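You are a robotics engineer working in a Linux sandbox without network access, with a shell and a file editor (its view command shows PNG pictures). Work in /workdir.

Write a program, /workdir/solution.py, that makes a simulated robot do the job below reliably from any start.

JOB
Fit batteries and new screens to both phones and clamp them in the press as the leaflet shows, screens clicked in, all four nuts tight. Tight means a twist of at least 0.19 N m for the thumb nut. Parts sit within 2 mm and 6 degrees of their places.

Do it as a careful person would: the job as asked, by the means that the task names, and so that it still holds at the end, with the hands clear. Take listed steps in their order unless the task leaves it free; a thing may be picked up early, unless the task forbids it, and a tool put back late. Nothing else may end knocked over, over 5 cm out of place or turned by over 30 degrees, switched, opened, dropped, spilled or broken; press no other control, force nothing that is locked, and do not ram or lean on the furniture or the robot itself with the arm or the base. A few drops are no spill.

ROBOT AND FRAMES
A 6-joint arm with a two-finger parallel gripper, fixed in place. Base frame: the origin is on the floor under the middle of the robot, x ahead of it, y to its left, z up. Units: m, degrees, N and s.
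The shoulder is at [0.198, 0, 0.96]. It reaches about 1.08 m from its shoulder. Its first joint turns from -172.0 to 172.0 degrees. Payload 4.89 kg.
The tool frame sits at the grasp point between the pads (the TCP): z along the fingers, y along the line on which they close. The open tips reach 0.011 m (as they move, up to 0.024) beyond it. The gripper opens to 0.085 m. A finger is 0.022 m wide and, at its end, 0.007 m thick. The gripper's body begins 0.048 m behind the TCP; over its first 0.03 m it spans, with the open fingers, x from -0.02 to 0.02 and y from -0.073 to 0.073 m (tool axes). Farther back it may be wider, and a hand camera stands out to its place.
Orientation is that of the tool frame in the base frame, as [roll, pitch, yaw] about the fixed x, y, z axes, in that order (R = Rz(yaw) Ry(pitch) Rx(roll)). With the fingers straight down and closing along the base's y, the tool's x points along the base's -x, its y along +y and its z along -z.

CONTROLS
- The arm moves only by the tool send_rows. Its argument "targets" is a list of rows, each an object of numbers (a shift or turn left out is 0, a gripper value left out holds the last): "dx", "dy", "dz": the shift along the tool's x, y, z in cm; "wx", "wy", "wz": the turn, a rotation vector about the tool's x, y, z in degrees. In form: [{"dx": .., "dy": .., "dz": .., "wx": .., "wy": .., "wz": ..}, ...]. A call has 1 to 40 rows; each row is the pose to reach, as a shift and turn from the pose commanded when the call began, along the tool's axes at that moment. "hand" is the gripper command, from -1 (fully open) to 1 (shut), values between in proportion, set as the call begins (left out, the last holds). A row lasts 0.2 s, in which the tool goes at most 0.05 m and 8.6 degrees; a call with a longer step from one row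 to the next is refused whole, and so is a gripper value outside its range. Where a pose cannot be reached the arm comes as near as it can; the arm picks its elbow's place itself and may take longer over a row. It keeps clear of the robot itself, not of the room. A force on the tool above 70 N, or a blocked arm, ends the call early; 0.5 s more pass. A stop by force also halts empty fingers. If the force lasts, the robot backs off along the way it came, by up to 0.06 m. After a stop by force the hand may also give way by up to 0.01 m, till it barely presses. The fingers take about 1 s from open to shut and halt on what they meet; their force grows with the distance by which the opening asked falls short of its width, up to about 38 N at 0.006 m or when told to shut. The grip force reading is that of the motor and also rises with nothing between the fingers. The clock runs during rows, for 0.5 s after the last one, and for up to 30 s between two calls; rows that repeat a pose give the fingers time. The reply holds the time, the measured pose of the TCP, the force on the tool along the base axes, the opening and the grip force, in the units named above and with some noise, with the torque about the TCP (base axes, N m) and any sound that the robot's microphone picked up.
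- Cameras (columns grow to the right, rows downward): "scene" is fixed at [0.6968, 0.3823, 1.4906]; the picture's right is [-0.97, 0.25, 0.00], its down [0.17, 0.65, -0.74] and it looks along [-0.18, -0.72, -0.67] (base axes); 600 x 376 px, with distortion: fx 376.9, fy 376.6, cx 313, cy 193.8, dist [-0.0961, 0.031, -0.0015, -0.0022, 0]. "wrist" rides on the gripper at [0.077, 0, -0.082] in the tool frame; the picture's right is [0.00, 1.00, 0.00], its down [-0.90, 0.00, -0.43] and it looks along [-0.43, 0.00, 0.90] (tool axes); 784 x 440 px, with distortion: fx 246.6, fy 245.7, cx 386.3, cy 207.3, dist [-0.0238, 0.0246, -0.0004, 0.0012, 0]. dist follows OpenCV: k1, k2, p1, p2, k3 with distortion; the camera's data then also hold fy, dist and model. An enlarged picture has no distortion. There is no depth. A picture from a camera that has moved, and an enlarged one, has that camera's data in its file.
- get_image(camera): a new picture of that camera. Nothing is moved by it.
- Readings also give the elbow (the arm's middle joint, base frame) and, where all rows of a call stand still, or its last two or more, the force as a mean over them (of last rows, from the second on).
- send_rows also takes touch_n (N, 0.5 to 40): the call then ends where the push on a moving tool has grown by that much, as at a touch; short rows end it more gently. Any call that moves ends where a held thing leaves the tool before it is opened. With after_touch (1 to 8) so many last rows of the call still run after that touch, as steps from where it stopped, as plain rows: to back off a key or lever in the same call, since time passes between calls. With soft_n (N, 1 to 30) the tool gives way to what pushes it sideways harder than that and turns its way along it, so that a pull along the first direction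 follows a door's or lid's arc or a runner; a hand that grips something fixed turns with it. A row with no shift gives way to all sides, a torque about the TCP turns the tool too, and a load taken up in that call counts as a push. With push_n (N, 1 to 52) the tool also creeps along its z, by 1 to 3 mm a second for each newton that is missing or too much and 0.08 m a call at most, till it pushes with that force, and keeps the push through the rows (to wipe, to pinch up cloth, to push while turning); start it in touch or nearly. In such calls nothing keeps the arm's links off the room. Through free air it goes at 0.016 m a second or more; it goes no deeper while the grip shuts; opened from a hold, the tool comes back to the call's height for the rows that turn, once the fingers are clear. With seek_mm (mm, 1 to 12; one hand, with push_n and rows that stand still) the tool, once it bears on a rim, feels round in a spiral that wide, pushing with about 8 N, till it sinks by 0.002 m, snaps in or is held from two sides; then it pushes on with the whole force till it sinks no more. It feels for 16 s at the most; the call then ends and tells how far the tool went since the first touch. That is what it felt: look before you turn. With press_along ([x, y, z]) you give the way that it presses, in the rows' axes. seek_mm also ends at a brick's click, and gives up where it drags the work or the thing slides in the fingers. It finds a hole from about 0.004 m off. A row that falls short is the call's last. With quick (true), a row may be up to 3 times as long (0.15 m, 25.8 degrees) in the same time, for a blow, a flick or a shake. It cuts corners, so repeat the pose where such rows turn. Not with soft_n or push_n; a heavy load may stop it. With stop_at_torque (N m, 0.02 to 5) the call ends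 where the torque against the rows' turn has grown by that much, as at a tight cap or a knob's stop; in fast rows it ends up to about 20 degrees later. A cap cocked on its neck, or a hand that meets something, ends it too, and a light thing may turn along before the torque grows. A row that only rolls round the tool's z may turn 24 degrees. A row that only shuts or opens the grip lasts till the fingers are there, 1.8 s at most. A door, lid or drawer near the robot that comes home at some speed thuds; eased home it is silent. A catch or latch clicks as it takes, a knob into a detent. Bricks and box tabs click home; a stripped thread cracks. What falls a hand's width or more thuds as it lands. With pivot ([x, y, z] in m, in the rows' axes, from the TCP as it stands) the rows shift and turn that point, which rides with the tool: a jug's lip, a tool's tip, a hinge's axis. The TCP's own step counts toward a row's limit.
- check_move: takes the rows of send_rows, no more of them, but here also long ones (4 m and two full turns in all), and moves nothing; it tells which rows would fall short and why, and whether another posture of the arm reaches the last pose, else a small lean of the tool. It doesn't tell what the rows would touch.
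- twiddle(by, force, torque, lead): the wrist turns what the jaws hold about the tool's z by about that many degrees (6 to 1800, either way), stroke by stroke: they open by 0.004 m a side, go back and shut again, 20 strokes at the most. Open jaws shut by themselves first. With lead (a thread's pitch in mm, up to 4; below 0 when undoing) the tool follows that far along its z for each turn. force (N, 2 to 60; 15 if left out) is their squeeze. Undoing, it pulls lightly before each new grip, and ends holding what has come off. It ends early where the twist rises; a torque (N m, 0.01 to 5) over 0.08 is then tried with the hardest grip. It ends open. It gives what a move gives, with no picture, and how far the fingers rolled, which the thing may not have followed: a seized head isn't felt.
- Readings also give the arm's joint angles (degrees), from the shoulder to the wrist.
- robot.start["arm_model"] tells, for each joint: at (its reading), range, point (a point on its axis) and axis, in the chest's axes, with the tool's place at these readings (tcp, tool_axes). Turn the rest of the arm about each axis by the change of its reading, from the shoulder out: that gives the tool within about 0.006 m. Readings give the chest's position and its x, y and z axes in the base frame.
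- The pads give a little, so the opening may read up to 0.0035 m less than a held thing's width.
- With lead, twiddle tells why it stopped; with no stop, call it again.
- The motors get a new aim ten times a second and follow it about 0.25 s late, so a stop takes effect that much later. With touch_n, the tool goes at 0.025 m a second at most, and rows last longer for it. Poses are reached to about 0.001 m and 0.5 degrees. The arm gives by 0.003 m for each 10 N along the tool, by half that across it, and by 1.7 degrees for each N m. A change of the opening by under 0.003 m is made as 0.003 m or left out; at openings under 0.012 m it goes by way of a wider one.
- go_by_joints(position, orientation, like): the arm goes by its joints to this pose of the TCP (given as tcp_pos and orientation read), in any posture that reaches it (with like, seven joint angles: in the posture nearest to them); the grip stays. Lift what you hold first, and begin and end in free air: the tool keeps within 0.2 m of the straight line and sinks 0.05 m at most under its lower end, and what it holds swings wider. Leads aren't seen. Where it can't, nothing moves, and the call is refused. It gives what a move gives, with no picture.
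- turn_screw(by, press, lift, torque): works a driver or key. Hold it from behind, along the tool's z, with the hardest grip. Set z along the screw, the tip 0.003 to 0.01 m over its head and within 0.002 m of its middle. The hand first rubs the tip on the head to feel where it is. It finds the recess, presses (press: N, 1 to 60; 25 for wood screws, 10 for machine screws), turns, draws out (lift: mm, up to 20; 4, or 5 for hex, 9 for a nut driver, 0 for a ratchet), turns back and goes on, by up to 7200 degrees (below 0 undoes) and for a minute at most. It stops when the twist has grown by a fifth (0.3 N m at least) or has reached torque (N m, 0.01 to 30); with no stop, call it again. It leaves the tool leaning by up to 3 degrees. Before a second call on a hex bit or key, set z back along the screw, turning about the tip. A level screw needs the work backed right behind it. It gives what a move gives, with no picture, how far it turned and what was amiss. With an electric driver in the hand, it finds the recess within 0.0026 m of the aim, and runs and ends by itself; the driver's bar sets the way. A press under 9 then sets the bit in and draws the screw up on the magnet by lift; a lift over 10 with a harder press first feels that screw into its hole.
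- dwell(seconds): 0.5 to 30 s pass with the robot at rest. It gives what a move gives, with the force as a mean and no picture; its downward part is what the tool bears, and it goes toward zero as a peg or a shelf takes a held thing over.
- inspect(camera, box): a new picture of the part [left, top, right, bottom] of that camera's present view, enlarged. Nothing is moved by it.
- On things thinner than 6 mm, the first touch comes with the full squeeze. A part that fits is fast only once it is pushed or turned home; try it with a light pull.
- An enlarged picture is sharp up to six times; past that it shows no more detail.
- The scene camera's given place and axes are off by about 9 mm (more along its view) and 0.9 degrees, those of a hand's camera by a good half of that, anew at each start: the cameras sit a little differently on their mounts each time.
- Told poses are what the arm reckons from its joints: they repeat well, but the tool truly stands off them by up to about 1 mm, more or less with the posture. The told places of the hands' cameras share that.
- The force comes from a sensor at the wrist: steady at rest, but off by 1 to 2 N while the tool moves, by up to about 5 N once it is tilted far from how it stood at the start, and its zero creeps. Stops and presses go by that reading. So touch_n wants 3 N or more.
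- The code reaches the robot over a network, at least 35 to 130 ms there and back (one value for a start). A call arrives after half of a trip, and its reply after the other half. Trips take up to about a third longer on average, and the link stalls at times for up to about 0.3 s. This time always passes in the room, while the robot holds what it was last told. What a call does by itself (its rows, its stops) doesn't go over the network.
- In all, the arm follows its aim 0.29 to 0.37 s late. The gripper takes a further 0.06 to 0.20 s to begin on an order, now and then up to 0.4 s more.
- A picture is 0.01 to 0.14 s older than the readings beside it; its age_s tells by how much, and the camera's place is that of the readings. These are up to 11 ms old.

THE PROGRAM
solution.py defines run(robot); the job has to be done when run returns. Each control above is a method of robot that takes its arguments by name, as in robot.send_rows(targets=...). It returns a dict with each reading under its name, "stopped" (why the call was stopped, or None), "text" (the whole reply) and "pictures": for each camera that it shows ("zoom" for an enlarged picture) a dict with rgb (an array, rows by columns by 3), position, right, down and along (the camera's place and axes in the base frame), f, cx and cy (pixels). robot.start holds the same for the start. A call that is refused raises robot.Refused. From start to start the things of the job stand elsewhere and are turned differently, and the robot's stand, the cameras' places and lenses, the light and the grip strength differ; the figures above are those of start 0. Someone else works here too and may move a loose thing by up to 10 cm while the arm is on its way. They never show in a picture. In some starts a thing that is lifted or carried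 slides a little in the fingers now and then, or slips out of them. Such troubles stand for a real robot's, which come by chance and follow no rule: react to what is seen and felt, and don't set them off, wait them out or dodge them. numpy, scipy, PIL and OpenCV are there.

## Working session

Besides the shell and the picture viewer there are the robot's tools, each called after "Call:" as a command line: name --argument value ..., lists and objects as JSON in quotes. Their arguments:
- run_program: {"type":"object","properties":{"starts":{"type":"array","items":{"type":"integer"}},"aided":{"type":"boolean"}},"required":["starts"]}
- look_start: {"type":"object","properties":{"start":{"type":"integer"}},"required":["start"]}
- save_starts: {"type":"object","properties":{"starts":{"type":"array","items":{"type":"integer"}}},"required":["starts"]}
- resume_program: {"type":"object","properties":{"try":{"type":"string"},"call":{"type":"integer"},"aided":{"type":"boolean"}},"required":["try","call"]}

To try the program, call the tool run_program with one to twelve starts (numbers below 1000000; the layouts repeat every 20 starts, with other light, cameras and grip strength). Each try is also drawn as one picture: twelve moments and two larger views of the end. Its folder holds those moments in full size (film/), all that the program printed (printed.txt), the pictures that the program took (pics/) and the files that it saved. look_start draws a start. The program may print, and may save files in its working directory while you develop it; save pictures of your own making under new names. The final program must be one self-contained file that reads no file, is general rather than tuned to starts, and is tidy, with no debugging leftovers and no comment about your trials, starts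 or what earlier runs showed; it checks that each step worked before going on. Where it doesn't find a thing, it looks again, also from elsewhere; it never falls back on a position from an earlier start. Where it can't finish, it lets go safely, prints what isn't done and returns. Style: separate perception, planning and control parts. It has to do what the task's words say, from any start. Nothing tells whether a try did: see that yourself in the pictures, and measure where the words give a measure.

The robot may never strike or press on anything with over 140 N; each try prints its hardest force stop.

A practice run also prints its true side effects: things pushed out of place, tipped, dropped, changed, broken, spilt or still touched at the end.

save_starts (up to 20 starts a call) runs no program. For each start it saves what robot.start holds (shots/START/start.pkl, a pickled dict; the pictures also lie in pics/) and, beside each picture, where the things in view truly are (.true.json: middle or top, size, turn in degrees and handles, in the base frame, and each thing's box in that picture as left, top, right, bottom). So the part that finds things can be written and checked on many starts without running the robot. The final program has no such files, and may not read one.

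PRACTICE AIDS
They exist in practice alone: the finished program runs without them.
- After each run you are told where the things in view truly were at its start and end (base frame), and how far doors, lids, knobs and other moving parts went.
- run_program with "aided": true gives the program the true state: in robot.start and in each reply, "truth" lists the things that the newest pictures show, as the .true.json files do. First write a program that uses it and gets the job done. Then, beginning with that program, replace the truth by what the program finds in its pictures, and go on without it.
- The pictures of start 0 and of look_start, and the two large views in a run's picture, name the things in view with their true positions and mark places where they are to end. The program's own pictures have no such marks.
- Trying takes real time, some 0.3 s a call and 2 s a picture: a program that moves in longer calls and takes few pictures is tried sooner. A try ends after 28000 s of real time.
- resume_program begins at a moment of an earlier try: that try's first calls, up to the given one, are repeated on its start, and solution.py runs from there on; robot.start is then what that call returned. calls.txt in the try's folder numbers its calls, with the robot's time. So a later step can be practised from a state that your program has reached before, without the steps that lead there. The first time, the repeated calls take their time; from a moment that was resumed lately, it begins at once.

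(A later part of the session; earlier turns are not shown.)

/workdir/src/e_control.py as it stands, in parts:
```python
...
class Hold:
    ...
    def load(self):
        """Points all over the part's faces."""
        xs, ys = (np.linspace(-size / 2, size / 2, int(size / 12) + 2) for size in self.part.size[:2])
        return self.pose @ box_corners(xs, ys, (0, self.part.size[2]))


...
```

```bash
cd /workdir && cat src/d_planning.py
```

```text
# ======================================================================================
# Planning
# ======================================================================================

class Reach:
    """Tells from the lengths of the arm's links which tool poses it can take with its elbow still bent."""
    MARGIN = 14.0

    def __init__(self, start):
        model = start["arm_model"]
        points, axes = 1000 * np.array(model["point"]), np.array(model["axis"])
        self.hub = 1000 * np.array(start["chest position"]) + points[0]
        self.sideways = (points[5] - points[0]) @ axes[1]
        self.stretch = sum(length(np.cross(points[b] - points[a], axes[1])) for a, b in ((1, 3), (3, 4)))
        self.wrist = abs((points[6] - points[5]) @ axes[5])
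        self.hand = abs((1000 * np.array(model["tcp"]) - points[5]) @ axes[6])

    def allows(self, pose):
        wrist = pose.p - self.hand * pose.R[:, 2] - self.hub
        bearing = np.arctan2(wrist[1], wrist[0]) - np.arcsin(self.sideways / max(length(wrist[:2]), 200.0))
        normal = np.array([-np.sin(bearing), np.cos(bearing), 0])
        forearm_end = wrist - self.wrist * unit(np.cross(pose.R[:, 2], normal))
        return length(np.cross(forearm_end, normal)) < self.stretch - self.MARGIN


class Solid:
    """A convex obstacle: a box in the frame `pose`, which one more plane may cut."""

    def __init__(self, pose, xs, ys, zs, cut=None):
        self.frame, self.corners = pose.inverse(), pose @ box_corners(xs, ys, zs)
        self.normals = np.r_[np.eye(3), -np.eye(3), [cut] if cut else np.zeros((0, 3))]
        self.limits = np.array([max(xs), max(ys), max(zs), -min(xs), -min(ys), -min(zs)] + [0] * bool(cut))

    @staticmethod
    def of(part, pose):
        x, y, z = part.corners()[-1]
        return Solid(pose, (-x, x), (-y, y), (0, z))

    def distances(self, points):
        return ((self.frame @ points) @ self.normals.T - self.limits).max(axis=-1)


def clearance(tool, spheres, solids):
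    """The least distance of the solids from spheres (rows of x, y, z and radius) in the tool's frame."""
    centres = tool @ spheres[:, :3]
    return min((solid.distances(centres) - spheres[:, 3]).min() for solid in solids)


def overhang(tool, spheres):
    """How far spheres in the tool's frame reach under the TCP."""
    return (spheres[:, 3] - spheres[:, :3] @ tool.R[2]).max()


def whole_hand(gap, load=np.zeros((0, 3))):
    """Spheres for the hand with its fingers and the points of what it holds."""
    return np.r_[hand_spheres(gap), np.pad(np.r_[finger_points(gap), load], ((0, 0), (0, 1)))]


class Bench:
    """What is known of the things on the bench."""
    FAR = 2000.0

    def __init__(self, press):
        self.press, self.leaflet = press, None
        self.loose = []         # sightings of parts that are still to be fitted
        self.done = []          # steps

    @property
    def heading(self):
        """The tool's heading for work at the press."""
        return self.press.yaw + 270

    def seat(self, step):
        return self.press @ Pose(step.place)

    def fingertips_at(self, point, swing=0.0):
        """The upright tool pose with the shut fingertips at a point of the press's frame."""
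        return self.press @ Pose(np.add(point, (0, 0, tip_reach(0))), pointing_down(270 + swing))

    def is_loose(self, seen):
        """Whether a sighting is of something else than a part that is fitted, or drawn on the leaflet."""
        offsets = [self.seat(step).p - seen.pose.p for step in self.done if seen.part in SHAPES[step.part]]
        drawn = min(solid.distances(seen.pose.p[None])[0] for solid in self.tall_solids()) < -12
        return not drawn and all(length(offset[:2]) > 0.3 * seen.part.size[0] for offset in offsets)

    def is_stray(self, seen):
        """Whether a sighting is of a loose part that has not been seen there before."""
        return self.is_loose(seen) and not any(seen.is_at(other) for other in self.loose if other.is_sure)

    def miss(self, step, seen):
        """How a part lies against its place; None unless it is so near that it need not be lifted again."""
        miss, limit = self.seat(step).inverse() @ seen.pose, 6 if step.on_stud else 24
        aligned = miss.tilt < min(limit + 4, 16) and (abs(miss.yaw) < limit or not step.part.symmetry)
        return miss if seen.part is step.part and aligned and length(miss.p[:2]) < limit and abs(miss.p[2]) < 10 else None

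    def note(self, sightings):
        self.loose = distinct(self.loose + [seen for seen in sightings if self.is_loose(seen)])

    def review(self, view):
        """Look afresh for the loose parts that a view should show but doesn't: they have been moved."""
        for seen in self.loose:
            if seen.is_sure and view.shows(view.project(seen.pose @ seen.part.corners())).mean() > 0.5:
                pose, agreement = fit([view], seen.part.edges, seen.pose, seen.part.freedom * (3, 3, 1, 0.5, 0.5, 3))
                if agreement < 0.4 or length(pose.p - seen.pose.p) > 4:
                    seen.agreement = 0.5
                    self.note(search(view, (seen.part,), seen.pose.p, 200, seen.pose.p[2], self.press.yaw))

    def forget(self, seen):
        self.loose = [other for other in self.loose if not seen.is_at(other)]

    def low_solids(self):
        """The press, and the parts on and beside it."""
        x, y = PRESS_SIZE[0] / 2, PRESS_SIZE[1] / 2
        solids = [Solid(self.press, (-x, x), (-y, y), (MAT_LEVEL, 0))]
        solids += [Solid(self.press @ Pose((*stud, 0)), (-3, 3), (-3, 3), (0, STUD_HEIGHT)) for stud in STUDS]
        solids += [Solid(self.press @ Pose((bay, 0, 0)), np.multiply(xs, side), np.multiply(ys, end), zs)
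                   for bay, side, end, (xs, ys, zs) in product(BAYS, (-1, 1), (-1, 1), GUIDES)]
        solids += [Solid.of(step.part, self.seat(step)) for step in self.done]
        return solids + [Solid.of(seen.part, seen.pose) for seen in self.loose if seen.is_sure]

    def tall_solids(self):
        """The walls, the next workplace and the leaflet."""
        far, slope = self.FAR, np.radians(LEAFLET_SLOPE)
        solids = [Solid(self.press, (BENCH_END, far), (-far, far), (-far, far)),
                  Solid(self.press, (-far, far), (BENCH_BACK, far), (-far, far)),
                  Solid(self.press, (-far, NEIGHBOUR[0]), (NEIGHBOUR[1], far), (-far, 250))]
        if self.leaflet is not None:
            solids.append(Solid(self.leaflet, (-LEAFLET_WIDTH / 2 - 3, LEAFLET_WIDTH / 2 + 3), (-3, 300),
                                (-40, LEAFLET_HEIGHT * np.sin(slope) + 5), cut=(0, -np.sin(slope), np.cos(slope))))
        return solids


class Relief:
    """The height of everything round a part, apart from the part itself."""
    CELL, RADIUS = 1.0, 260.0

    def __init__(self, bench, seen, view):
        self.frame, solids = bench.press.inverse(), bench.low_solids()
        self.corner = (self.frame @ seen.pose.p - self.RADIUS) * (1, 1, 0)
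        rows, columns = np.indices((int(2 * self.RADIUS / self.CELL),) * 2)
        own = seen.pose @ seen.part.corners()
        levels = ground_levels(view, bench.press, self.corner + self.CELL * np.dstack([columns, rows, 0 * rows]),
                               [own] + [solid.corners for solid in solids])
        self.heights = np.maximum(levels + bench.press.p[2], min(bench.press.p[2] + MAT_LEVEL, own[:, 2].min()))
        for solid in solids:
            covered = cv2.fillConvexPoly(np.zeros(rows.shape, np.uint8), cv2.convexHull(self.cells(solid.corners)), 1) > 0
            self.heights[covered] = np.maximum(self.heights[covered], solid.corners[:, 2].max())

    def cells(self, points):
        return ((self.frame @ points - self.corner)[:, :2] / self.CELL).round().astype(np.int32)

    def depths(self, points):
        """How far each point lies under the surface."""
        columns, rows = self.cells(points).clip(0, len(self.heights) - 1).T
        return self.heights[rows, columns] - points[:, 2]


def bite(part, pose, tool):
    """By how much the fingertips of a tool that has closed on a part pass its middle, more than they need to."""
    tips = tool @ (0, 0, tip_reach(part.size[0]))
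    middle = pose @ (0, (pose.inverse() @ tips)[1] if part.is_slab else 0, part.size[2] / 2)
    return (tips - middle) @ tool.R[:, 2] - part.bite


@dataclass
class Grasp:
    tool: Pose
    part: Pose                          # with its x axis along the line on which the fingers close
    opening: float
    lean: float                         # of the tool against the part
    pinch: bool = False                 # with the corners of the fingertips, pressed on the ground
    way_in: np.ndarray = None           # the last stretch of the approach, from where the fingers can touch nothing


class Planner:
    """Chooses where the tool goes: within reach, and clear of the press, the leaflet and the surroundings."""
    LEEWAY = 1.0                # how far the relief may be wrong
    SKIM = 16.0                 # how high over the press's face a load clears any loose part
    OVERTURN = (55, -35)        # leans that are a quarter turn apart, with the camera still off the bench

    def __init__(self, reach, camera, bench):
        self.reach, self.camera, self.bench = reach, camera, bench
        self.failed = []        # tool poses of grasps that came to nothing

    def failures_at(self, seen):
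        return sum(length((tool.p - seen.pose.p)[:2]) < seen.part.size[1] / 2 + 15 for tool in self.failed)

    def is_awkward(self, seen, attempt):
        """Whether a flat part had better be dragged than grasped."""
        if seen.part is WASHER:
            return self.failures_at(seen) >= 4 or (seen.pose.tilt > 12 and attempt % 4 > 0)
        return self.failures_at(seen) >= 2

    def viewpoint(self, target, distance, swing, lean, slant):
        """A tool pose from which the camera sees the target: as asked for, or else as nearly so as can be."""
        tall, low, hand = self.bench.tall_solids(), self.bench.low_solids(), whole_hand(FULL_GAP)
        changes = product(range(-90, 91, 15), range(-45, 41, 5))
        for more_swing, more_lean in sorted(changes, key=lambda change: abs(change[0]) + 5 * abs(change[1])):
            tool = self.camera.stand_to_see(target, self.bench.heading + swing + more_swing, lean + more_lean, slant, distance)
            sight = np.linspace(target, (tool @ self.camera.mount).p, 12)[1:]
            if (abs(swing + more_swing) <= 90 and self.reach.allows(tool) and clearance(tool, hand, tall + low) > 12
                    and min(solid.distances(sight).min() for solid in tall) > 5):
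                return tool
        return None

    def grasp(self, seen, relief, overturn=False):
        """The best way to take a part, or to take it so that it can be given a quarter turn; None if there is none."""
        options = []
        for cost, grasp in [*self.grips(seen, overturn), *(self.pinches(seen) if seen.part is WASHER else ())]:
            off_heading = abs(wrap(grasp.tool.yaw - self.bench.heading))
            if off_heading < 125:
                options.append((cost + 0.02 * off_heading + 0.15 * (abs(grasp.lean) + grasp.tool.tilt), grasp))
        best, least, solids = None, np.inf, (self.bench.low_solids(), self.bench.tall_solids())
        for cost, grasp in sorted(options, key=lambda option: option[0]):
            if cost >= least:
                break
            cost += self.fit_grasp(grasp, seen, relief, *solids)
            if cost < least:
                best, least = grasp, cost
        return best

    def grips(self, seen, overturn):
        """The grasps with the part deep between the fingers, each with a cost."""
        part, (width, extent, height) = seen.part, seen.part.size
        swings = range(-180, 180, 15) if part.symmetry == 0 else (0,) if part.is_slab else (0, 180)
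        attitudes = product(swings, self.OVERTURN if overturn else range(-30, 31, 5))
        if overturn and part is LYING_NUT:
            attitudes = zip(swings, self.OVERTURN)
        elif part is WASHER and seen.pose.tilt > 5:
            attitudes = product(swings, range(-60, 61, 10))
        shifts = np.linspace(-1, 1, 9) * min(extent / 2 - 10, 52) if part.is_slab else (0, -3, 3, -6, 6)
        for (swing, lean), shift, spare in product(attitudes, shifts, (12, 7, 4)):
            R = pointing_down(270 + swing, lean)
            tips = turn("z", swing) @ (0, shift, height / 2) + R[:, 2] * (height / 2 - part.tips)
            tool = seen.pose @ Pose(tips - R[:, 2] * tip_reach(width), R)
            facing = seen.pose @ Pose.level((0, 0, 0), 0 if part.symmetry else swing)
            yield 12 * abs(shift) / extent + 0.25 * (12 - spare), Grasp(tool, facing, width + spare, lean)

    def pinches(self, seen):
        """The grasps for a thin disc that lies flat, each with a cost."""
        opening = seen.part.size[0] + 6
        for swing, lean in product(range(-180, 180, 15), (-12, 12, -25, 25)):
            R = pointing_down(270 + swing, lean)
            tool = seen.pose @ Pose(-R @ (10.8 * np.sign(-R[2, 0]), 0, tip_reach(opening)), R)
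            facing = seen.pose @ Pose.level((0, 0, 0), swing)
            yield 6 - 5 * self.failures_at(seen), Grasp(tool, facing, opening, lean, pinch=True)

    def fit_grasp(self, grasp, seen, relief, low, tall):
        """Raise a grasp until the fingers are free; return what is to be said against it, as a cost."""
        (width, _, height), across = seen.part.size, grasp.tool.R[:, 1]
        up = unit((0, 0, 1) - across * across[2])
        sweep = np.concatenate([finger_points(gap) for gap in (grasp.opening + 2, width + 3, width)])
        sweep[:, 0] *= 1.1
        lift = 0.0
        for _ in range(2):
            lift += max(0.0, relief.depths(grasp.tool.shifted(lift * up) @ sweep).max() - self.LEEWAY) / up[2]
        tool = grasp.tool = grasp.tool.shifted(lift * up)
        centred = seen.part.is_slab or abs((tool.inverse() @ seen.pose @ (0, 0, height / 2))[0]) < 9
        if not (lift < 1.5 if grasp.pinch else centred and bite(seen.part, seen.pose, tool) > -0.05 * height):
            return np.inf
        if not (self.reach.allows(tool) and self.reach.allows(tool.raised(90))):
            return np.inf
        near = clearance(tool, hand_spheres(grasp.opening), low)
        far = clearance(tool, whole_hand(grasp.opening), tall)
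        if min(near, far) < 2:
            return np.inf
        over_part = ((seen.pose @ seen.part.edges.points) @ up).max() - ((tool @ sweep) @ up).min()
        grasp.way_in = up * (max(over_part, relief.depths(tool @ (sweep * (1.4, 1.3, 1))).max()) + 4)
        tried = sum(length((tool.inverse() @ failed).twist()) < 9 for failed in self.failed)
        return 0.8 * lift + 0.5 * max(0, 6 - near) + 0.7 * max(0, 15 - far) + 10 * tried

    def drag(self, seen, relief, stuck):
        """The shift that is likely to lay a flat part level and free it for the fingers: up its support, or else away."""
        pose, (width, extent, _) = seen.pose, seen.part.size
        underside = pose @ patch((3 - width / 2, width / 2 - 3), (3 - extent / 2, extent / 2 - 3), 0, 24)
        if seen.part.is_slab and pose.tilt > 4 and not stuck:
            uphill, upper_edge = -20 * unit(pose.R[:, 2] * (1, 1, 0)), underside[np.argsort(-underside[:, 2])[:48]]
            if relief.depths(upper_edge + uphill).max() < 1.5:
                return uphill
        level = Pose.level(pose.p, pose.yaw).at_height(underside[:, 2].min())
        room = level @ patch((-width / 2 - 14, width / 2 + 14), (-25, 25), 0, 14)
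        spheres, tall = np.array([(0, 0, 0, extent / 2 + 5), (0, 0, 80, 80)]), self.bench.tall_solids()

        def margins(shift):
            return np.array([(self.bench.press.inverse() @ (pose.p + shift))[1] - BENCH_FRONT - 60,
                             clearance(pose.shifted(shift), spheres, tall), 2.5 - relief.depths(underside + shift).max()])

        least = np.minimum(margins(0), 0)
        directions = [turn("z", self.bench.press.yaw + angle)[:, 0] for angle in range(0, 360, 15)]
        shifts = [shift for direction in directions
                  for shift in takewhile(lambda shift: all(margins(shift) >= least), np.outer(range(4, 200, 4), direction))]
        return min(shifts, key=lambda shift: np.mean(relief.depths(room + shift) > 2.5) + 0.001 * length(shift), default=None)

    def fingers_on(self, seen, relief):
        """The tool pose and the opening with which to press on a flat part: on its higher side, and clear of walls."""
        part, pose, gap = seen.part, seen.pose, 14.0 if seen.part.is_slab else SHUT
        spot = pose @ (0, 0, part.top)
        if part.is_slab and pose.tilt > 2.5:
            spot += pose.R @ (unit(pose.R[2] * (1, 1, 0)) * (part.size[0] / 2 - 16, part.size[1] / 6, 0))
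        swings = [wrap(2 * (pose.yaw + 90 - self.bench.heading)) / 2] if part.is_slab else (0, 45, -45, 90)
        tools = [Pose(spot + offset + (0, 0, tip_reach(gap)), pointing_down(self.bench.heading + swing))
                 for offset in [(0, 0, 0), *ring(8, 0, 12), *ring(15, 0, 12)] for swing in swings]
        fingers = np.r_[finger_points(gap), finger_points(gap + 4) * (1.2, 1, 1)]
        return min(tools, key=lambda tool: max(2.0, relief.depths(tool @ fingers).max()) + 0.2 * length((tool.p - spot)[:2])), gap

    def parking(self, load, lean):
        """A tool pose with this lean that holds a load (points in the tool's frame) just over free mat."""
        solids, best, most = self.bench.low_solids(), None, 3.0
        room = np.r_[hand_spheres(60), np.pad(load, ((0, 0), (0, 1)), constant_values=18)]
        for x, swing in product((0, -40, 40, -80, 80), (-90, 90)):
            tool = Pose(R=pointing_down(self.bench.heading + swing, lean))
            tool = tool.shifted(self.bench.press @ (x, -165, 0) - tool @ load.mean(axis=0))
            tool = tool.at_height(self.bench.press.p[2] + MAT_LEVEL + 5 + overhang(tool, whole_hand(SHUT, load)))
            free = min(clearance(tool, room, solids), 25) - 0.02 * abs(x)
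            if self.reach.allows(tool) and free > most:
                best, most = tool, free
        return best

    def travel_height(self, tool):
        """The height at which the hand passes over all that is on the press."""
        nuts_on = any(step.part is NUT for step in self.bench.done)
        return self.bench.press.p[2] + (56 if nuts_on else 44) + overhang(tool, whole_hand(SHUT))

    def route(self, start, goal):
        """Poses that lead from start to goal, over the press and round the front of the leaflet."""
        bench, height = self.bench, max(self.travel_height(pose) for pose in (start, goal))

        def way_out(pose):
            poses = [pose.at_height(max(pose.p[2], height))]
            if bench.leaflet is not None:
                depth = (bench.leaflet.inverse() @ pose.p)[1] + 70 - 0.55 * (poses[0].p[2] - height)
                if depth > 0:
                    poses.append(poses[0].shifted(-depth * bench.leaflet.R[:, 1]))
            return poses

        if length((goal.p - start.p)[:2]) < 6 and length((start.inverse() @ goal).twist()[3:]) < 6:
            return [goal]
        out, back = way_out(start), way_out(goal)[::-1]
        if abs(wrap(start.yaw - bench.heading) - wrap(goal.yaw - bench.heading)) > 140:
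            out.append(Pose((out[-1].p + back[0].p) / 2, pointing_down(bench.heading)))
        return without_repeats([start] + out + back + [goal])

    def low_route(self, start, goal, spheres):
        """Closely spaced poses that bring a load over a goal, at heights from which it would not fall far."""
        press = self.bench.press
        x, y, _ = press.inverse() @ goal.p
        gates = [Pose(press @ gate, goal.R) for gate in ((-150, y, 0), (150, y, 0), (x, -140, 0))]
        ways = [self.route(start, goal)] + [self.route(start, gate) + [goal] for gate in gates]
        poses, _ = min((self.skim([start] + way, spheres) for way in ways), key=lambda result: np.sum(result[1] + 6))
        return between(start, poses[0], 12, 8) + poses[2::2] + poses[-1:]

    def skim(self, corners, spheres):
        """Poses along a way, each just high enough for the spheres; and how far each had to be lifted over something."""
        flat = corners[:1] + without_repeats([corner.at_height(corners[0].p[2]) for corner in corners])
        poses = flat[:1] + [pose for a, b in zip(flat, flat[1:]) for pose in between(a, b, 10, 3.5)]
        poses = [pose.at_height(self.bench.press.p[2] + self.SKIM + overhang(pose, spheres)) for pose in poses]
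        solids, lifts = self.bench.low_solids() + self.bench.tall_solids(), np.zeros(len(poses))
        centres, blocked = np.array([pose @ spheres[:, :3] for pose in poses]), np.arange(len(poses))
        while len(blocked) and lifts.max() < 40:
            raised = centres[blocked] + (0, 0, lifts.max())
            blocked = blocked[np.min([solid.distances(raised) - spheres[:, 3] for solid in solids], axis=(0, 2)) < 10]
            lifts[blocked] += 4
        apart = abs(np.subtract.outer(*[np.arange(len(poses))] * 2))
        lifts = (lifts - 8 * np.maximum(apart - 2, 0)).max(axis=1)
        return [pose.raised(lift) for pose, lift in zip(poses, lifts)], lifts


def without_repeats(poses):
    """The poses that follow the first, less those that repeat the one before."""
    return [b for a, b in zip(poses, poses[1:]) if length((a.inverse() @ b).twist()) > 0.5]
```

```bash
cd /workdir && cat src/c_perception.py; cat tmp/hooks.py; ls runs | tail -20
```

```text
# ======================================================================================
# Perception
# ======================================================================================

def picture_pose(picture):
    axes = np.stack([picture["right"], picture["down"], picture["along"]], axis=1)
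    u, _, vt = np.linalg.svd(axes)
    return Pose(1000 * np.array(picture["position"]), u @ vt)


def sample(image, pixels):
    """The image's values at an array of (column, row) places with at least two dimensions."""
    return cv2.remap(image, pixels.astype(np.float32), None, cv2.INTER_LINEAR, borderMode=cv2.BORDER_REPLICATE)


class View:
    """An undistorted picture and the camera that took it.

    `error` is what the told camera data lack: a twist of the mount, a shift of the picture's
    centre and a change of the focal length, the last two in hundredths of the focal length.
    """

    def __init__(self, picture, error=np.zeros(9), tool=None, gap=FULL_GAP):
        self.picture, self.tool = picture, tool
        self.rgb = picture["rgb"].astype(np.float32)
        self.told = picture_pose(picture)
        self.correct(error)
        self.clear = np.zeros(self.rgb.shape[:2], np.uint8)
        self.clear[2:-2, 2:-2] = 1
        if tool is not None:
            self.clear = self.without([tool @ hull for hull in finger_hulls(gap)])

    def correct(self, error):
        f = self.picture["f"]
        self.pose = self.told @ Pose.from_twist(error)
        self.centre = np.array([self.picture["cx"], self.picture["cy"]]) - 0.5 + f * error[6:8] / 100
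        self.f = f * (1 + error[8] / 100)

    def project(self, points):
        seen = (points - self.pose.p) @ self.pose.R
        return self.centre + self.f * seen[..., :2] / np.maximum(seen[..., 2:], 1.0)

    def on_level(self, pixels, z):
        """Where the rays through these pixels meet the level z."""
        rays = np.c_[(pixels - self.centre) / self.f, np.ones(len(pixels))] @ self.pose.R.T
        return self.pose.p + rays * ((z - self.pose.p[2]) / np.minimum(rays[:, 2:], -0.05))

    def scale_at(self, point):
        """Pixels for each millimetre."""
        return self.f / max(1.0, (point - self.pose.p) @ self.pose.R[:, 2])

    def without(self, hulls):
        """The mask of the clear pixels that these convex bodies don't cover."""
        mask = self.clear.copy()
        for hull in hulls:
            cv2.fillConvexPoly(mask, cv2.convexHull(self.project(hull).round().clip(-1e4, 1e4).astype(np.int32)), 0)
        return mask

    def shows(self, pixels, mask=None):
        places = pixels.astype(np.float32).reshape(-1, pixels.shape[-2], 2)
        return cv2.remap(self.clear if mask is None else mask, places, None, cv2.INTER_NEAREST).reshape(pixels.shape[:-1]) > 0

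    def colours(self, points):
        """The colours at those of the points that are in sight."""
        pixels = self.project(points)
        return sample(self.rgb, pixels[None])[0][self.shows(pixels)]


class Matches:
    """The edges of a picture that lie within `reach` millimetres of a shape's edges."""
    STEP, BLUR, FAINTEST = 0.33, 1.0, 1.2

    def __init__(self, view, edges, pose, reach):
        points = edges.seen_from(pose.inverse() @ view.pose.p)
        top, normals = pose @ points, edges.normals @ pose.R.T
        pixels = view.project(top)
        along = view.project(top + 0.1 * np.cross(pose.R[:, 2], normals)) - pixels
        along /= np.linalg.norm(along, axis=1, keepdims=True) + 1e-9
        across = along[:, ::-1] * (1, -1)
        across *= np.sign(np.sum((view.project(top + 0.1 * normals) - pixels) * across, axis=1, keepdims=True))
        feet = points - np.outer(edges.walls, (0, 0, 1))
        wall = np.maximum(0, np.sum((view.project(pose @ feet) - pixels) * across, axis=1))
        self.scale = view.scale_at(pose.p)
        reach = max(1.5, reach * self.scale)

        offsets = np.arange(-reach - 2, min(wall.max(), 60) + reach + 2, self.STEP)
        lines = pixels[:, None] + across[:, None] * offsets[:, None]
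        profiles = [sample(view.rgb, lines + k * along[:, None]) for k in (-2, -1, 0, 1, 2)]
        slope = gaussian_filter1d(np.mean(profiles, axis=0), self.BLUR / self.STEP, axis=1, order=1) / self.STEP
        skew = gaussian_filter1d(np.tensordot([-0.2, -0.1, 0, 0.1, 0.2], profiles, 1), self.BLUR / self.STEP, axis=1)
        strength = np.where(edges.tints.any(axis=1, keepdims=True),
                            -np.einsum("nsc,nc->ns", slope, edges.tints), np.sqrt(np.mean(slope ** 2, axis=2)))
        miss = np.minimum(abs(offsets), abs(offsets - wall[:, None]))
        peak = (strength >= np.roll(strength, 1, axis=1)) & (strength > np.roll(strength, -1, axis=1))
        peak &= (strength > self.FAINTEST) & (miss <= reach) & view.shows(lines)
        peak &= np.linalg.norm(skew, axis=2) < 0.5 * np.linalg.norm(slope, axis=2)
        merit = peak * np.sqrt(abs(strength)) * np.exp(-(miss / reach) ** 2)
        rows, best = np.arange(len(top)), merit.argmax(axis=1).clip(1, len(offsets) - 2)
        before, at, after = (strength[rows, best + k] for k in (-1, 0, 1))
        offset = offsets[best] + self.STEP * (before - after) / (2 * np.minimum(before - 2 * at + after, -1e-6))

        self.in_sight = view.shows(pixels + 2 * across) & view.shows(pixels - 2 * across)
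        self.found = found = self.in_sight & (merit[rows, best] > 0)
        on_foot = abs(offset - wall) < abs(offset)
        self.view, self.across = view, across[found]
        self.points = np.where(on_foot[:, None], feet, points)[found]
        self.pixels = (pixels + across * offset[:, None])[found]
        self.weights = np.sqrt(at[found] / (at[found] + 5.0))

    def misses(self, pose):
        """By how many pixels the shape at this pose misses each edge."""
        return np.sum((self.view.project(pose @ self.points) - self.pixels) * self.across, axis=1)

    def agreement(self, pose):
        """The share of the shape's edges in sight that the picture confirms."""
        confirmed = np.sum(abs(self.misses(pose)) < max(0.8, 0.35 * self.scale))
        return confirmed / max(self.in_sight.sum(), 0.5 * len(self.in_sight))


def fit(views, edges, guess, doubt, reaches=(4.0, 2.0, 1.0, 0.5)):
    """The pose that lays the edges on the pictures best, and how well the pictures agree.

    `doubt` is the spread of the guess: three shifts and three turns in the shape's own axes.
    """
    doubt, twist = np.maximum(doubt, 0.001), np.zeros(6)
    for reach in reaches:
        matches = [Matches(view, edges, guess @ Pose.from_twist(twist), reach) for view in views]
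        weights = np.concatenate([match.weights / max(0.4, 0.25 * reach * match.scale) for match in matches])

        def residuals(x):
            pose = guess @ Pose.from_twist(x)
            return np.r_[softened(np.concatenate([match.misses(pose) for match in matches]) * weights), x / doubt]

        twist = least_squares(residuals, twist, method="lm", xtol=1e-4, ftol=1e-4).x
    pose = guess @ Pose.from_twist(twist)
    return pose, float(np.mean([match.agreement(pose) for match in matches]))


def softened(misses):
    """Residuals whose squares grow only linearly for outliers."""
    return misses / np.sqrt(np.hypot(1, misses))


class EdgeMap:
    """A picture laid flat on the level z round a point, as edge strengths in eight directions."""
    DIRECTIONS = 8

    def __init__(self, view, centre, radius, cell):
        self.cell, count = cell, int(radius / cell)
        self.corner = np.array(centre, float) - (count * cell, count * cell, 0)
        rows, columns = np.mgrid[:2 * count + 1, :2 * count + 1]
        pixels = view.project(self.corner + cell * np.dstack([columns, rows, 0 * rows]))
        flat = sample(cv2.GaussianBlur(view.rgb, (0, 0), max(0.5, 0.5 * cell * view.scale_at(centre))), pixels)
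        self.clear = view.shows(pixels)
        dx, dy = (cv2.Sobel(np.sqrt(flat + 10), cv2.CV_32F, *order) / 8 for order in ((1, 0), (0, 1)))
        xx, yy, xy = np.mean(dx * dx, axis=2), np.mean(dy * dy, axis=2), np.mean(dx * dy, axis=2)
        size, double_angle = np.hypot(xx - yy, 2 * xy) ** 0.5, np.arctan2(2 * xy, xx - yy)
        strength = size ** 2 / (size ** 2 + 0.2 ** 2) * (cv2.erode(self.clear.astype(np.uint8), None) > 0)
        self.layers = []
        for direction in range(self.DIRECTIONS):
            layer = strength * np.maximum(0, np.cos(double_angle - 2 * np.pi * direction / self.DIRECTIONS)) ** 2
            self.layers.append((255 * (0.5 * layer + 0.5 * cv2.dilate(layer, None))).astype(np.uint8))

    def candidates(self, edges, yaws, count):
        """The level poses (at the map's height) where the edges find most support, best first."""
        pick = np.linspace(0, len(edges.points) - 1, min(72, len(edges.points))).astype(int)
        points, normals = edges.seen_from((0, 0, 1000))[pick] / self.cell, edges.normals[pick]
        pad = int(np.linalg.norm(points[:, :2], axis=1).max()) + 2
        layers, size = [np.pad(layer, pad).astype(np.uint16) for layer in self.layers], len(self.clear)
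        best, best_yaw = np.zeros((size, size), np.uint16), np.zeros((size, size))
        for yaw in yaws:
            shifts = (points @ turn("z", yaw).T).round().astype(int) + pad
            angles = np.degrees(np.arctan2(normals[:, 1], normals[:, 0])) + yaw
            total = np.zeros_like(best)
            for (x, y, _), direction in zip(shifts, np.round(angles / 180 * self.DIRECTIONS).astype(int)):
                total += layers[direction % self.DIRECTIONS][y:y + size, x:x + size]
            best_yaw[total > best] = yaw
            best = np.maximum(best, total)
        rows, columns = np.nonzero((best == cv2.dilate(best, np.ones((7, 7)))) & self.clear & (best > 50 * len(pick)))
        order = np.argsort(-best[rows, columns].astype(int))[:count]
        return [Pose.level(self.corner + self.cell * np.array([x, y, 0]), best_yaw[y, x])
                for y, x in zip(rows[order], columns[order])]


class Camera:
    """The wrist camera."""

    def __init__(self, robot, arm):
        self.robot, self.arm = robot, arm
        self.full = robot.start["pictures"]["wrist"]
        self.told_mount = arm.pose.inverse() @ picture_pose(self.full)
        self.error = np.zeros(9)

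    @property
    def mount(self):
        return self.told_mount @ Pose.from_twist(self.error)

    def stand_to_see(self, target, heading, lean, slant, distance):
        """The tool pose from which the line of sight to a point is `slant` off the tool's axis."""
        R = pointing_down(heading, lean)
        return Pose(target - R @ (self.mount.p + turn("y", -slant) @ (0, 0, distance)), R)

    def shoot(self, points=None):
        """Take a picture, enlarged so that it just holds the points."""
        size = np.array(self.full["rgb"].shape[1::-1], float)
        low, high = np.zeros(2), size
        if points is not None:
            seen = (self.arm.pose @ self.mount).inverse() @ points
            pixels = (self.full["cx"], self.full["cy"]) + self.full["f"] * seen[:, :2] / np.maximum(seen[:, 2:], 1.0)
            low, high = pixels.min(axis=0).clip(0, size), pixels.max(axis=0).clip(0, size)
            half = size / 2 * np.clip(((high - low) / size).max(), 1 / 6, 1)
            middle = ((low + high) / 2).clip(half, size - half)
            low, high = np.maximum(middle - half, 0), np.minimum(middle + half, size)
        picture = self.robot.inspect(camera="wrist", box=[*map(float, low), *map(float, high)])["pictures"]["zoom"]
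        return View(picture, self.error, picture_pose(picture) @ self.told_mount.inverse(), self.arm.gap)

    def calibrate(self, matches, guess):
        """Find the camera's error from the labels' edges in several views; return the pose of the press.

        The height of the press is taken from the guess, since upright views cannot tell it from the camera's.
        """
        doubt = np.array([10, 10, 10, 2, 2, 2, 0.5, 0.5, 0.5])

        def press(x):
            return guess @ Pose.level((x[9], x[10], 0), x[11])

        def residuals(x):
            for match in matches:
                match.view.correct(x[:9])
            misses = np.concatenate([match.misses(press(x)) for match in matches]) / 0.5
            return np.r_[softened(misses), x[:9] / doubt]

        x = least_squares(residuals, np.r_[self.error, np.zeros(3)], method="lm").x
        self.error = x[:9]
        return press(x)


def find_mat(robot):
    """The middle of the green work mat, from the scene camera; None if it shows none."""
    height, width = robot.start["pictures"]["scene"]["rgb"].shape[:2]
    view = View(robot.inspect(camera="scene", box=[0, 0, width, height])["pictures"]["zoom"])
    red, green, blue = cv2.split(view.rgb)
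    rows, columns = np.nonzero((green > 1.2 * red) & (green > 1.1 * blue) & (green > 40))
    if len(rows) < 200:
        return None
    return np.median(view.on_level(np.c_[columns, rows], BENCH_HEIGHT), axis=0)


def find_press(view, near, radius):
    """The press, known by the gold and the blue label in its bays; None if the view doesn't show it."""
    for guess in EdgeMap(view, near, radius, 2.5).candidates(LABELS, range(0, 180, 4), 12):
        for half_turn in (0, 180):
            pose, agreement = fit([view], LABELS, guess @ Pose.level((0, 0, 0), half_turn),
                                  (20, 20, 20, 2, 2, 10), reaches=(6, 3, 1.5, 0.7))
            if agreement > 0.7:
                return pose
    return None


def find_leaflet(view, press):
    """The level pose of the middle of the leaflet's foot; None if the view doesn't show it."""
    xs = np.linspace(-LEAFLET_WIDTH / 2, LEAFLET_WIDTH / 2, 40)
    foot = edges_of([(x, 0, 0) for x in xs] + [(x, 2, 0) for x in xs[[0, -1] * 5]],
                    [(0, -1, 0)] * 40 + [(-1, 0, 0), (1, 0, 0)] * 5, ANY)
    guesses = EdgeMap(view, press @ (0, 220, MAT_LEVEL), 350, 2.0).candidates(foot, press.yaw + np.arange(-45, 45, 1.5), 12)
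    fits = [fit([view], LEAFLET, guess @ Pose(R=turn("x", LEAFLET_SLOPE)), (20, 20, 20, 3, 3, 5), (20, 10, 5, 2, 1))
            for guess in guesses]
    pose, agreement = max(fits, key=lambda result: result[1], default=(None, 0))
    return Pose.level(pose.p, pose.yaw) if agreement > 0.6 else None


@dataclass(eq=False)
class Sighting:
    part: Part
    pose: Pose
    agreement: float
    view: View

    @property
    def is_sure(self):
        return self.agreement > 0.85

    def is_at(self, other):
        """Whether both sightings are of the same thing in the same place."""
        alike = any(self.part in shapes and other.part in shapes for shapes in SHAPES.values())
        return alike and length((other.pose.p - self.pose.p)[:2]) < 0.7 * self.part.size[0]


def recognise(views, part, guess, doubt, least=0.72):
    """The part near a guessed pose, or None if the pictures don't bear it out."""
    pose, agreement = fit(views, part.edges, guess, part.freedom * doubt)

    def colours_at(points):
        colours = views[0].colours(pose @ points)
        return colours if len(colours) else np.full((1, 3), np.nan)

    return Sighting(part, pose, agreement, views[0]) if agreement > least and part.test(colours_at) else None


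def on_plane(view, seen, plane):
    """The pose of a part that has been seen, given that it rests on the plane of this pose."""
    x, y, _ = plane.inverse() @ seen.pose.p
    guess = plane @ Pose.level((x, y, 0), (plane.inverse() @ seen.pose).yaw)
    return fit([view], seen.part.edges, guess, seen.part.freedom * (3, 3, 0, 0, 0, 3), reaches=(1.5, 1.0))[0]


def after_slide(view, part, before):
    """The pose of a held part, which may have slid and pitched between the fingers since it lay at `before`."""
    def merit(seen):
        _, along, up, pitch, _, _ = (before.inverse() @ seen.pose).twist()
        return seen.agreement - 0.01 * (abs(along) + max(-0.5 * up, 3 * up) + 0.7 * abs(pitch))

    slides = [(0, 0), (6, 0), (-6, 0), (14, 0), (-14, 0)] + [(0, pitch) for pitch in (4, -4, 9, -9, 15, -15) if part.symmetry]
    found = [recognise([view], part, before, (0.5, 0.5, 0.3, 0.3, 0.1, 0.3), least=0.5)]
    for (along, pitch), drop in product(slides, (0, 2.5, 5)):
        guess = before @ Pose((0, along, -drop), turn("x", pitch))
        found.append(recognise([view], part, guess, (1, 5, 2, 4 if part.symmetry else 0.3, 0.1, 0.5), least=0.55))
    best = max(filter(None, found), key=lambda seen: merit(seen) + 0.05 * (seen is found[0]), default=None)
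    return best.pose if best else before


def guesses(edge_map, part, yaw, count):
    """Level poses that the part may have, best first. Of poses that are alike, the one nearest `yaw` is told."""
    yaws = yaw + np.arange(-90, 90, 3) if part.symmetry else [yaw]
    return [pose @ Pose.level(-part.face.p, half_turn) for pose in edge_map.candidates(part.edges, yaws, count)
            for half_turn in ((0, 180) if part.symmetry == 360 else (0,))]


def search(view, parts, centre, radius, level, yaw):
    """The parts that lie about level round a point."""
    maps = {rise: EdgeMap(view, (*centre[:2], level + rise), radius, 1.25) for rise in {part.face.p[2] for part in parts}}
    found = [recognise([view], part, guess, (5, 5, 4, 2, 2, 5), least=0.55) for part in parts
             for guess in guesses(maps[part.face.p[2]], part, yaw, 8 if part.symmetry else 16)]
    return distinct(filter(None, found))


def study(views, shapes, centre, radius, levels, yaw, wanted):
    """The `wanted` part of one of these shapes that two views show best, level or leaning; None if they show none."""
    starts = [(part, guesses(EdgeMap(views[0], (*centre[:2], level + part.face.p[2]), radius, 1.25), part, yaw, 8))
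              for part in shapes for level in levels]
    doubt, found = (6, 6, 12, 15, 15, 8), []
    for slope in (0, 15, 30, 45):
        for part, poses in starts:
            directions = range(0, 360, 90 if part.symmetry else 45) if slope else [0]
            for pose, direction in product(poses[:4] if slope else poses, directions):
                leaning = Pose.from_twist(part.freedom * np.r_[0, 0, 0, slope * turn("z", direction)[:, 0]])
                rough = recognise(views[:1], part, pose @ part.face @ leaning @ part.face.inverse(), doubt, least=0.5)
                seen = rough and recognise(views, part, rough.pose, doubt, least=0.66)
                if seen and wanted(seen):
                    found.append(seen)
        if any(seen.agreement > 0.88 for seen in found):
            break
    best = max(found, key=lambda seen: seen.agreement - 0.001 * seen.pose.tilt - 0.002 * length(seen.pose.p - centre),
               default=None)
    return best and straightened(views, best, yaw)


def straightened(views, seen, yaw):
    """A sighting without the slight tilt that is only noise; a round part that leans gets a level x axis."""
    part, pose = seen.part, seen.pose
    if np.radians(pose.tilt) * part.size[1] < 3.6:
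        level = Pose.level(pose.p, pose.yaw if part.symmetry else yaw)
        pose = fit(views, part.edges, level, part.freedom * (3, 3, 3, 0, 0, 3), (2, 1, 0.5))[0]
        pose = Pose.level(pose.p, pose.yaw)
    elif not part.symmetry:
        pose = pose @ Pose.level((0, 0, 0), np.degrees(np.arctan2(-pose.R[2, 0], pose.R[2, 1])))
    return Sighting(part, pose, seen.agreement, seen.view)


def brass_spots(view, level):
    """The places on a level where the view shows brass of about a nut's size."""
    colours = cv2.GaussianBlur(view.rgb, (0, 0), 1.0)
    brass = (excess(colours, 1, 2) > 0.33) & (excess(colours, 0, 2) > 0.3) & (excess(colours, 0, 1) < 0.22)
    _, _, stats, centres = cv2.connectedComponentsWithStats(cv2.morphologyEx(brass * view.clear, cv2.MORPH_CLOSE, None))
    spots = view.on_level(centres[1:], level)
    return [spot for spot, (_, _, width, height, area) in zip(spots, stats[1:])
            if area > 80 * view.scale_at(spot) ** 2 and max(width, height) < 45 * view.scale_at(spot)]


def ground_levels(view, press, places, hidden):
    """The level at a grid of places in the press's frame, from the colours of the boards and their ribs.

    Places that show neither, or are covered by one of the `hidden` convex bodies, get minus infinity.
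    """
    mask = cv2.erode(view.without(hidden), None, iterations=2)
    colours, levels = cv2.GaussianBlur(view.rgb, (0, 0), 1.0), np.full(places.shape[:2], -np.inf)
    for level, least_red, least_blue in ((BOARD_LEVEL, -0.1, -0.17), (RIB_LEVEL, 0.15, -0.1)):
        pixels = view.project(press @ (places + (0, 0, level)))
        seen = sample(colours, pixels)
        match = view.shows(pixels, mask) & (excess(seen, 0, 1) > least_red) & (excess(seen, 2, 1) > least_blue)
        levels[cv2.morphologyEx(match.astype(np.uint8), cv2.MORPH_OPEN, None) > 0] = level
    return levels


def distinct(sightings):
    """Of several sightings of the same thing, keep the best."""
    kept = []
    for seen in sorted(sightings, key=lambda seen: -seen.agreement):
        if not any(seen.is_at(other) for other in kept):
            kept.append(seen)
    return kept


import pickle as _pk, time as _time, traceback as _tb
np.set_printoptions(precision=2,suppress=True,linewidth=220)
_LOG=[]; _TAG=['']; _F=open('trace.txt','w'); _S=[None]; _J=[None]
def _say(*a): print(*a,file=_F,flush=True)
_STD=('clock','tcp_pos','orientation','wrist_force','ft_torque','finger_gap','grip_force','joint angles','elbow','chest position','chest axes',"joints allow a turn about the tool's z of",'mean force')
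_LAST={}
def _watch(out,s,P):
    res=[]
    if P is None: return res
    tcp=Pose(1000*np.array(out['tcp_pos']),turn('xyz',out['orientation']))
    for t in out.get('truth') or []:
        c=1000*np.array(t['centre'])
        if out['grip_force']>4 and out['finger_gap']>0.005 and length(c-tcp@(0,0,20))<22 and abs(1000*t['size'][0]-1000*out['finger_gap'])<4:
            res.append(f"| {t['name'][:6]} {(tcp.inverse()@c).round(0)} t{t.get('tilt')}")
    return res
class _Spy:
    def __init__(s,r): s.r=r; s.start=r.start; s.Refused=r.Refused; s.truth=r.start.get('truth'); s.n=0; _S[0]=s; s.clock=0
    def __getattr__(s,name):
        f=getattr(s.r,name)
        def g(**kw):
            out=f(**kw); s.n+=1
            if name=='inspect':
                s.truth=out.get('truth')
                _LOG.append(dict(tag=_TAG[0],call=s.n,camera=kw['camera'],picture={k:v for k,v in out['pictures']['zoom'].items() if k!='rgb'},truth=s.truth))
                _say(f'    #{s.n} picture {len(_LOG)-1}')
            else:
                s.clock=out['clock']
                extra=[l.replace("the force on the tool changed by as much as was asked; the commanded pose now lies on the row's line, as far along as the tool got",'touch') for l in out['text'].split('\n') if l.split(':')[0] not in _STD and not l.startswith('truth')]
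                p=1000*np.array(out['tcp_pos']); P=_J[0].bench.press if _J[0] and _J[0].bench else None
                if P is not None: p=P.inverse()@p
                tr=_watch(out,s,P)
                _say(f"    #{s.n} {out['clock']} {name[:4]} {({k:(round(v,2) if isinstance(v,float) else v) for k,v in kw.items() if k!='targets'})} p{p.round(1)} F{np.array(out.get('mean force',out['wrist_force'])).round(1)} T{out['ft_torque'][2]} gap {out['finger_gap']*1000:.1f}/{out['grip_force']}",*(['!!']+extra if extra else []),*tr)
            return out
        return g
def _fmt(x):
    P=_J[0].bench.press
    if isinstance(x,Pose): return str((P.inverse()@x).twist().round(1))
    if isinstance(x,Grasp): return f'lean {x.lean} swing {wrap(x.tool.yaw-_J[0].bench.heading):.0f} tips {(x.part.inverse()@(x.tool@(0,0,tip_reach(x.opening-12)))).round(1)} open {x.opening}'
    if isinstance(x,float): return f'{x:.2f}'
    if isinstance(x,Sighting): return f'<{x.part.name} {(P.inverse()@x.pose).twist()} {x.agreement:.2f}>'
    if isinstance(x,Part): return x.name
    if isinstance(x,Hold): return f'{x.pose.twist()[:3]} look {(x.pose.inverse()@x.look).twist()}'
    if isinstance(x,Step): return str(x)
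    if isinstance(x,(list,tuple)): return '['+', '.join(_fmt(y) for y in x[:6])+']'
    if isinstance(x,(View,)) or callable(x): return '.'
    return str(x.round(1) if isinstance(x,np.ndarray) else x)
def _trace(cls,name):
    f=getattr(cls,name)
    def g(self,*a,**k):
        old=_TAG[0]; _TAG[0]=name+' '+(a[0].part.name if a and isinstance(a[0],(Sighting,Hold)) else _fmt(a[0]) if a and isinstance(a[0],(Part,Step)) else ''); tag=_TAG[0]; t=_time.time(); n=len(_LOG)
        _say(f'> {tag} #{_S[0].n}',*([_fmt(a[1]),a[2]] if name=='examine' else [_fmt(a[1])] if name in ('drag','set_down','take') else []))
        try: out=f(self,*a,**k)
        finally: _TAG[0]=old
        if name=='examine' and len(_LOG)>n: _LOG[n].update(examine=(a[0].name,(a[1].p,a[1].R),a[2],a[3],len(_LOG)-n,out and (out.part.name,(out.pose.p,out.pose.R),out.agreement)))
        _say(f'< {tag}:',_fmt(out),f'({_time.time()-t:.0f}s)'); return out
    setattr(cls,name,g)
for _c,_ns in ((Scout,'look_for_leaflet calibrate scan examine inspect'),(Hand,'feel click drag take measure place set_down'),(Spanner,'spin nip play'),(Job,'fit_part bring free settle run_down tighten ease_off')):
    for _n in _ns.split(): _trace(_c,_n)
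_shoot=Camera.shoot
def _shoot2(self,*a,**k):
    v=_shoot(self,*a,**k); _LOG[-1].update(tool=(v.tool.p,v.tool.R),gap=self.arm.gap); return v
Camera.shoot=_shoot2
_rec=recognise
def recognise(view,part,guess,*a,**k):
    out=_rec(view,part,guess,*a,**k)
    if not _TAG[0].startswith(('scan','examine')):
        _LOG[-1].setdefault('fits',[]).append((part.name,(guess.p,guess.R),out and (out.pose.p,out.pose.R),out and out.agreement))
        _say('      fit',out and ((guess.inverse()@out.pose).twist(),round(float(out.agreement),2)))
    return out
_init=Job.__init__
def _init2(self,robot): _J[0]=self; _init(self,_Spy(robot))
Job.__init__=_init2
def _dump(job):
    b=job.bench
    _pk.dump(dict(start={k:v for k,v in job.robot.start.items() if k!='truth'},log=_LOG,error=job.camera.error,press=b and (b.press.p,b.press.R),leaflet=b and b.leaflet and (b.leaflet.p,b.leaflet.R)),open('log.pkl','wb'))
_run=run
def run(robot):
    t0=_time.time()
    try: _run(robot)
    except Exception as e:
        _say(_tb.format_exc()); print('CRASH',repr(e))
    finally:
        _dump(_J[0]); print(len(_J[0].to_do),'left; wall',round(_time.time()-t0),'latched',[_J[0].hand.is_latched(b) for b in BAYS])
033_start20
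033_start21
033_start24
033_start25
034_start204
034_start205
034_start206
034_start207
034_start208
034_start209
034_start210
034_start211
035_start212
035_start213
035_start214
035_start215
035_start216
035_start217
035_start218
035_start219
```

```bash
cd /workdir && cat > tmp/yawchk.py <<'E'
import pickle,sys,glob,numpy as np
from scipy.spatial.transform import Rotation as Ro
for d in sorted(sum([glob.glob(f'runs/{p}_start*') for p in sys.argv[1:]],[])):
    try: L=pickle.load(open(d+'/log.pkl','rb'))
    except Exception as e: continue
    pp,pR=L['press']; pyaw=np.degrees(np.arctan2(pR[1,0],pR[0,0]))
    out=[]
    for e in L['log']:
        if 'screen' in e['tag'] and (e['tag'].startswith(('inspect','take'))) and e.get('fits') and e.get('truth'):
            nm,g,f,a=e['fits'][0]
            if f is None: continue
            ts=[t for t in e['truth'] if 'screen' in t['name'] and np.linalg.norm(1000*np.array(t['centre'])[:2]-f[0][:2])<15]
            if not ts: continue
            t=ts[0]
            fy=np.degrees(np.arctan2(f[1][1,0],f[1][0,0]))
            ty=t.get('turn',t.get('yaw'))
            w=lambda a:(a+45)%90-45
            out.append(f"{e['tag'][:1]}{nm[0]} fit{w(fy-pyaw):5.2f} tru{w(ty-pyaw):5.2f}")
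    print(d[5:],' | '.join(out))
E
python3 tmp/yawchk.py 033 034 035; python3 - <<'E'
import pickle
L=pickle.load(open('/workdir/runs/034_start209/log.pkl','rb'))
print([t for t in L['log'][20]['truth']][:2])
E
```

```text
033_start20 
033_start21 
033_start24 
033_start25 
034_start204 tw fit 0.01 tru-0.05 | tw fit 0.07 tru-0.05 | iw fit 0.06 tru-0.05 | tb fit-0.01 tru-0.05 | tb fit 0.02 tru-0.05 | ib fit 0.06 tru-0.05
034_start205 tw fit-1.57 tru-2.04 | tw fit-1.60 tru-2.04 | iw fit-0.03 tru-0.04 | tb fit-3.07 tru-3.04 | tb fit-3.34 tru-3.04 | ib fit 0.43 tru 0.96
034_start206 tw fit-0.38 tru 0.03 | tw fit-0.48 tru-0.97 | iw fit 0.02 tru 0.03 | tb fit-2.26 tru-1.97 | tb fit-2.28 tru-1.97 | ib fit 0.09 tru 0.03
034_start207 tw fit-4.30 tru-4.01 | tw fit-4.33 tru-4.01 | iw fit-0.18 tru-0.01 | tb fit-0.40 tru-0.01 | tb fit-0.39 tru-0.01 | ib fit 0.01 tru-0.01
034_start208 tw fit-9.28 tru-9.02 | tw fit-8.91 tru-9.02 | iw fit-0.29 tru-0.02 | tb fit-5.49 tru-5.02 | tb fit-5.53 tru-6.02 | ib fit-0.11 tru-0.02
034_start209 tw fit 2.52 tru 1.98 | tw fit 2.57 tru 2.98 | iw fit 0.10 tru-0.02 | tb fit 0.62 tru 0.98 | tb fit 0.64 tru 0.98 | ib fit 0.98 tru 0.98 | tb fit 1.20 tru 0.98 | tb fit 1.20 tru 0.98 | ib fit 0.19 tru-0.02
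034_start210 tw fit-4.46 tru-3.95 | tw fit-4.59 tru-4.95 | iw fit-0.20 tru 0.05 | tb fit 4.11 tru 4.05 | tb fit 4.09 tru 4.05 | ib fit-0.12 tru 0.05
034_start211 tw fit-5.97 tru-5.89 | tw fit-5.97 tru-5.89 | iw fit-0.11 tru 0.11 | tb fit-0.69 tru-0.89 | tb fit-0.65 tru-0.89 | ib fit-0.06 tru 0.11
035_start212 tw fit 2.11 tru 1.99 | tw fit 1.94 tru 1.99 | iw fit 0.04 tru-0.01 | tb fit-6.07 tru-6.01 | tb fit-6.25 tru-6.01 | ib fit-0.14 tru-0.01
035_start213 tw fit-0.72 tru-1.07 | tw fit-0.72 tru-1.07 | tw fit-0.63 tru-1.07 | iw fit-0.31 tru-0.07 | tb fit 1.10 tru 0.93 | tb fit 1.18 tru 0.93 | ib fit 0.20 tru-0.07
035_start214 tw fit-1.52 tru-1.98 | tw fit-1.54 tru-1.98 | iw fit 0.03 tru 0.02 | tb fit-1.31 tru-0.98 | tb fit-1.31 tru-0.98 | ib fit 0.13 tru 0.02
035_start215 tw fit 4.00 tru 3.98 | tw fit 4.04 tru 3.98 | iw fit-0.14 tru-0.02 | tb fit 0.59 tru 0.98 | tb fit 0.61 tru 0.98 | ib fit 1.25 tru 0.98
035_start216 tw fit 8.32 tru 7.98 | tw fit 8.34 tru 7.98 | iw fit-0.63 tru-1.02 | tb fit-2.25 tru-2.02 | tb fit-1.95 tru-2.02 | ib fit 2.02 tru 1.98 | ib fit 1.64 tru 1.98
035_start217 tw fit-7.34 tru-6.91 | tw fit-7.35 tru-6.91 | iw fit-0.12 tru 0.09 | tb fit-3.80 tru-3.91 | tb fit-3.86 tru-3.91 | ib fit-0.16 tru 0.09
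035_start218 tw fit-2.27 tru-2.04 | tw fit-2.21 tru-2.04 | tw fit-1.15 tru-1.04 | tw fit-0.95 tru-1.04 | iw fit-0.13 tru-0.04 | tb fit 3.10 tru 2.96 | tb fit 3.19 tru 2.96 | ib fit 0.23 tru-0.04
035_start219 tw fit-2.04 tru-1.98 | tw fit-1.90 tru-1.98 | iw fit-0.11 tru 0.02 | tb fit-1.15 tru-0.98 | tb fit-1.42 tru-0.98 | ib fit 0.03 tru 0.02
[{'name': 'gold phone body', 'centre': [0.597, -0.245, 0.756], 'size': [0.058, 0.124, 0.007], 'yaw': -133.0, 'tilt': 0, 'foot_top_z': [0.753, 0.76]}, {'name': 'slim battery', 'centre': [0.753, -0.282, 0.755], 'size': [0.034, 0.072, 0.004], 'yaw': -133.0, 'tilt': 0, 'foot_top_z': [0.753, 0.757]}]
```

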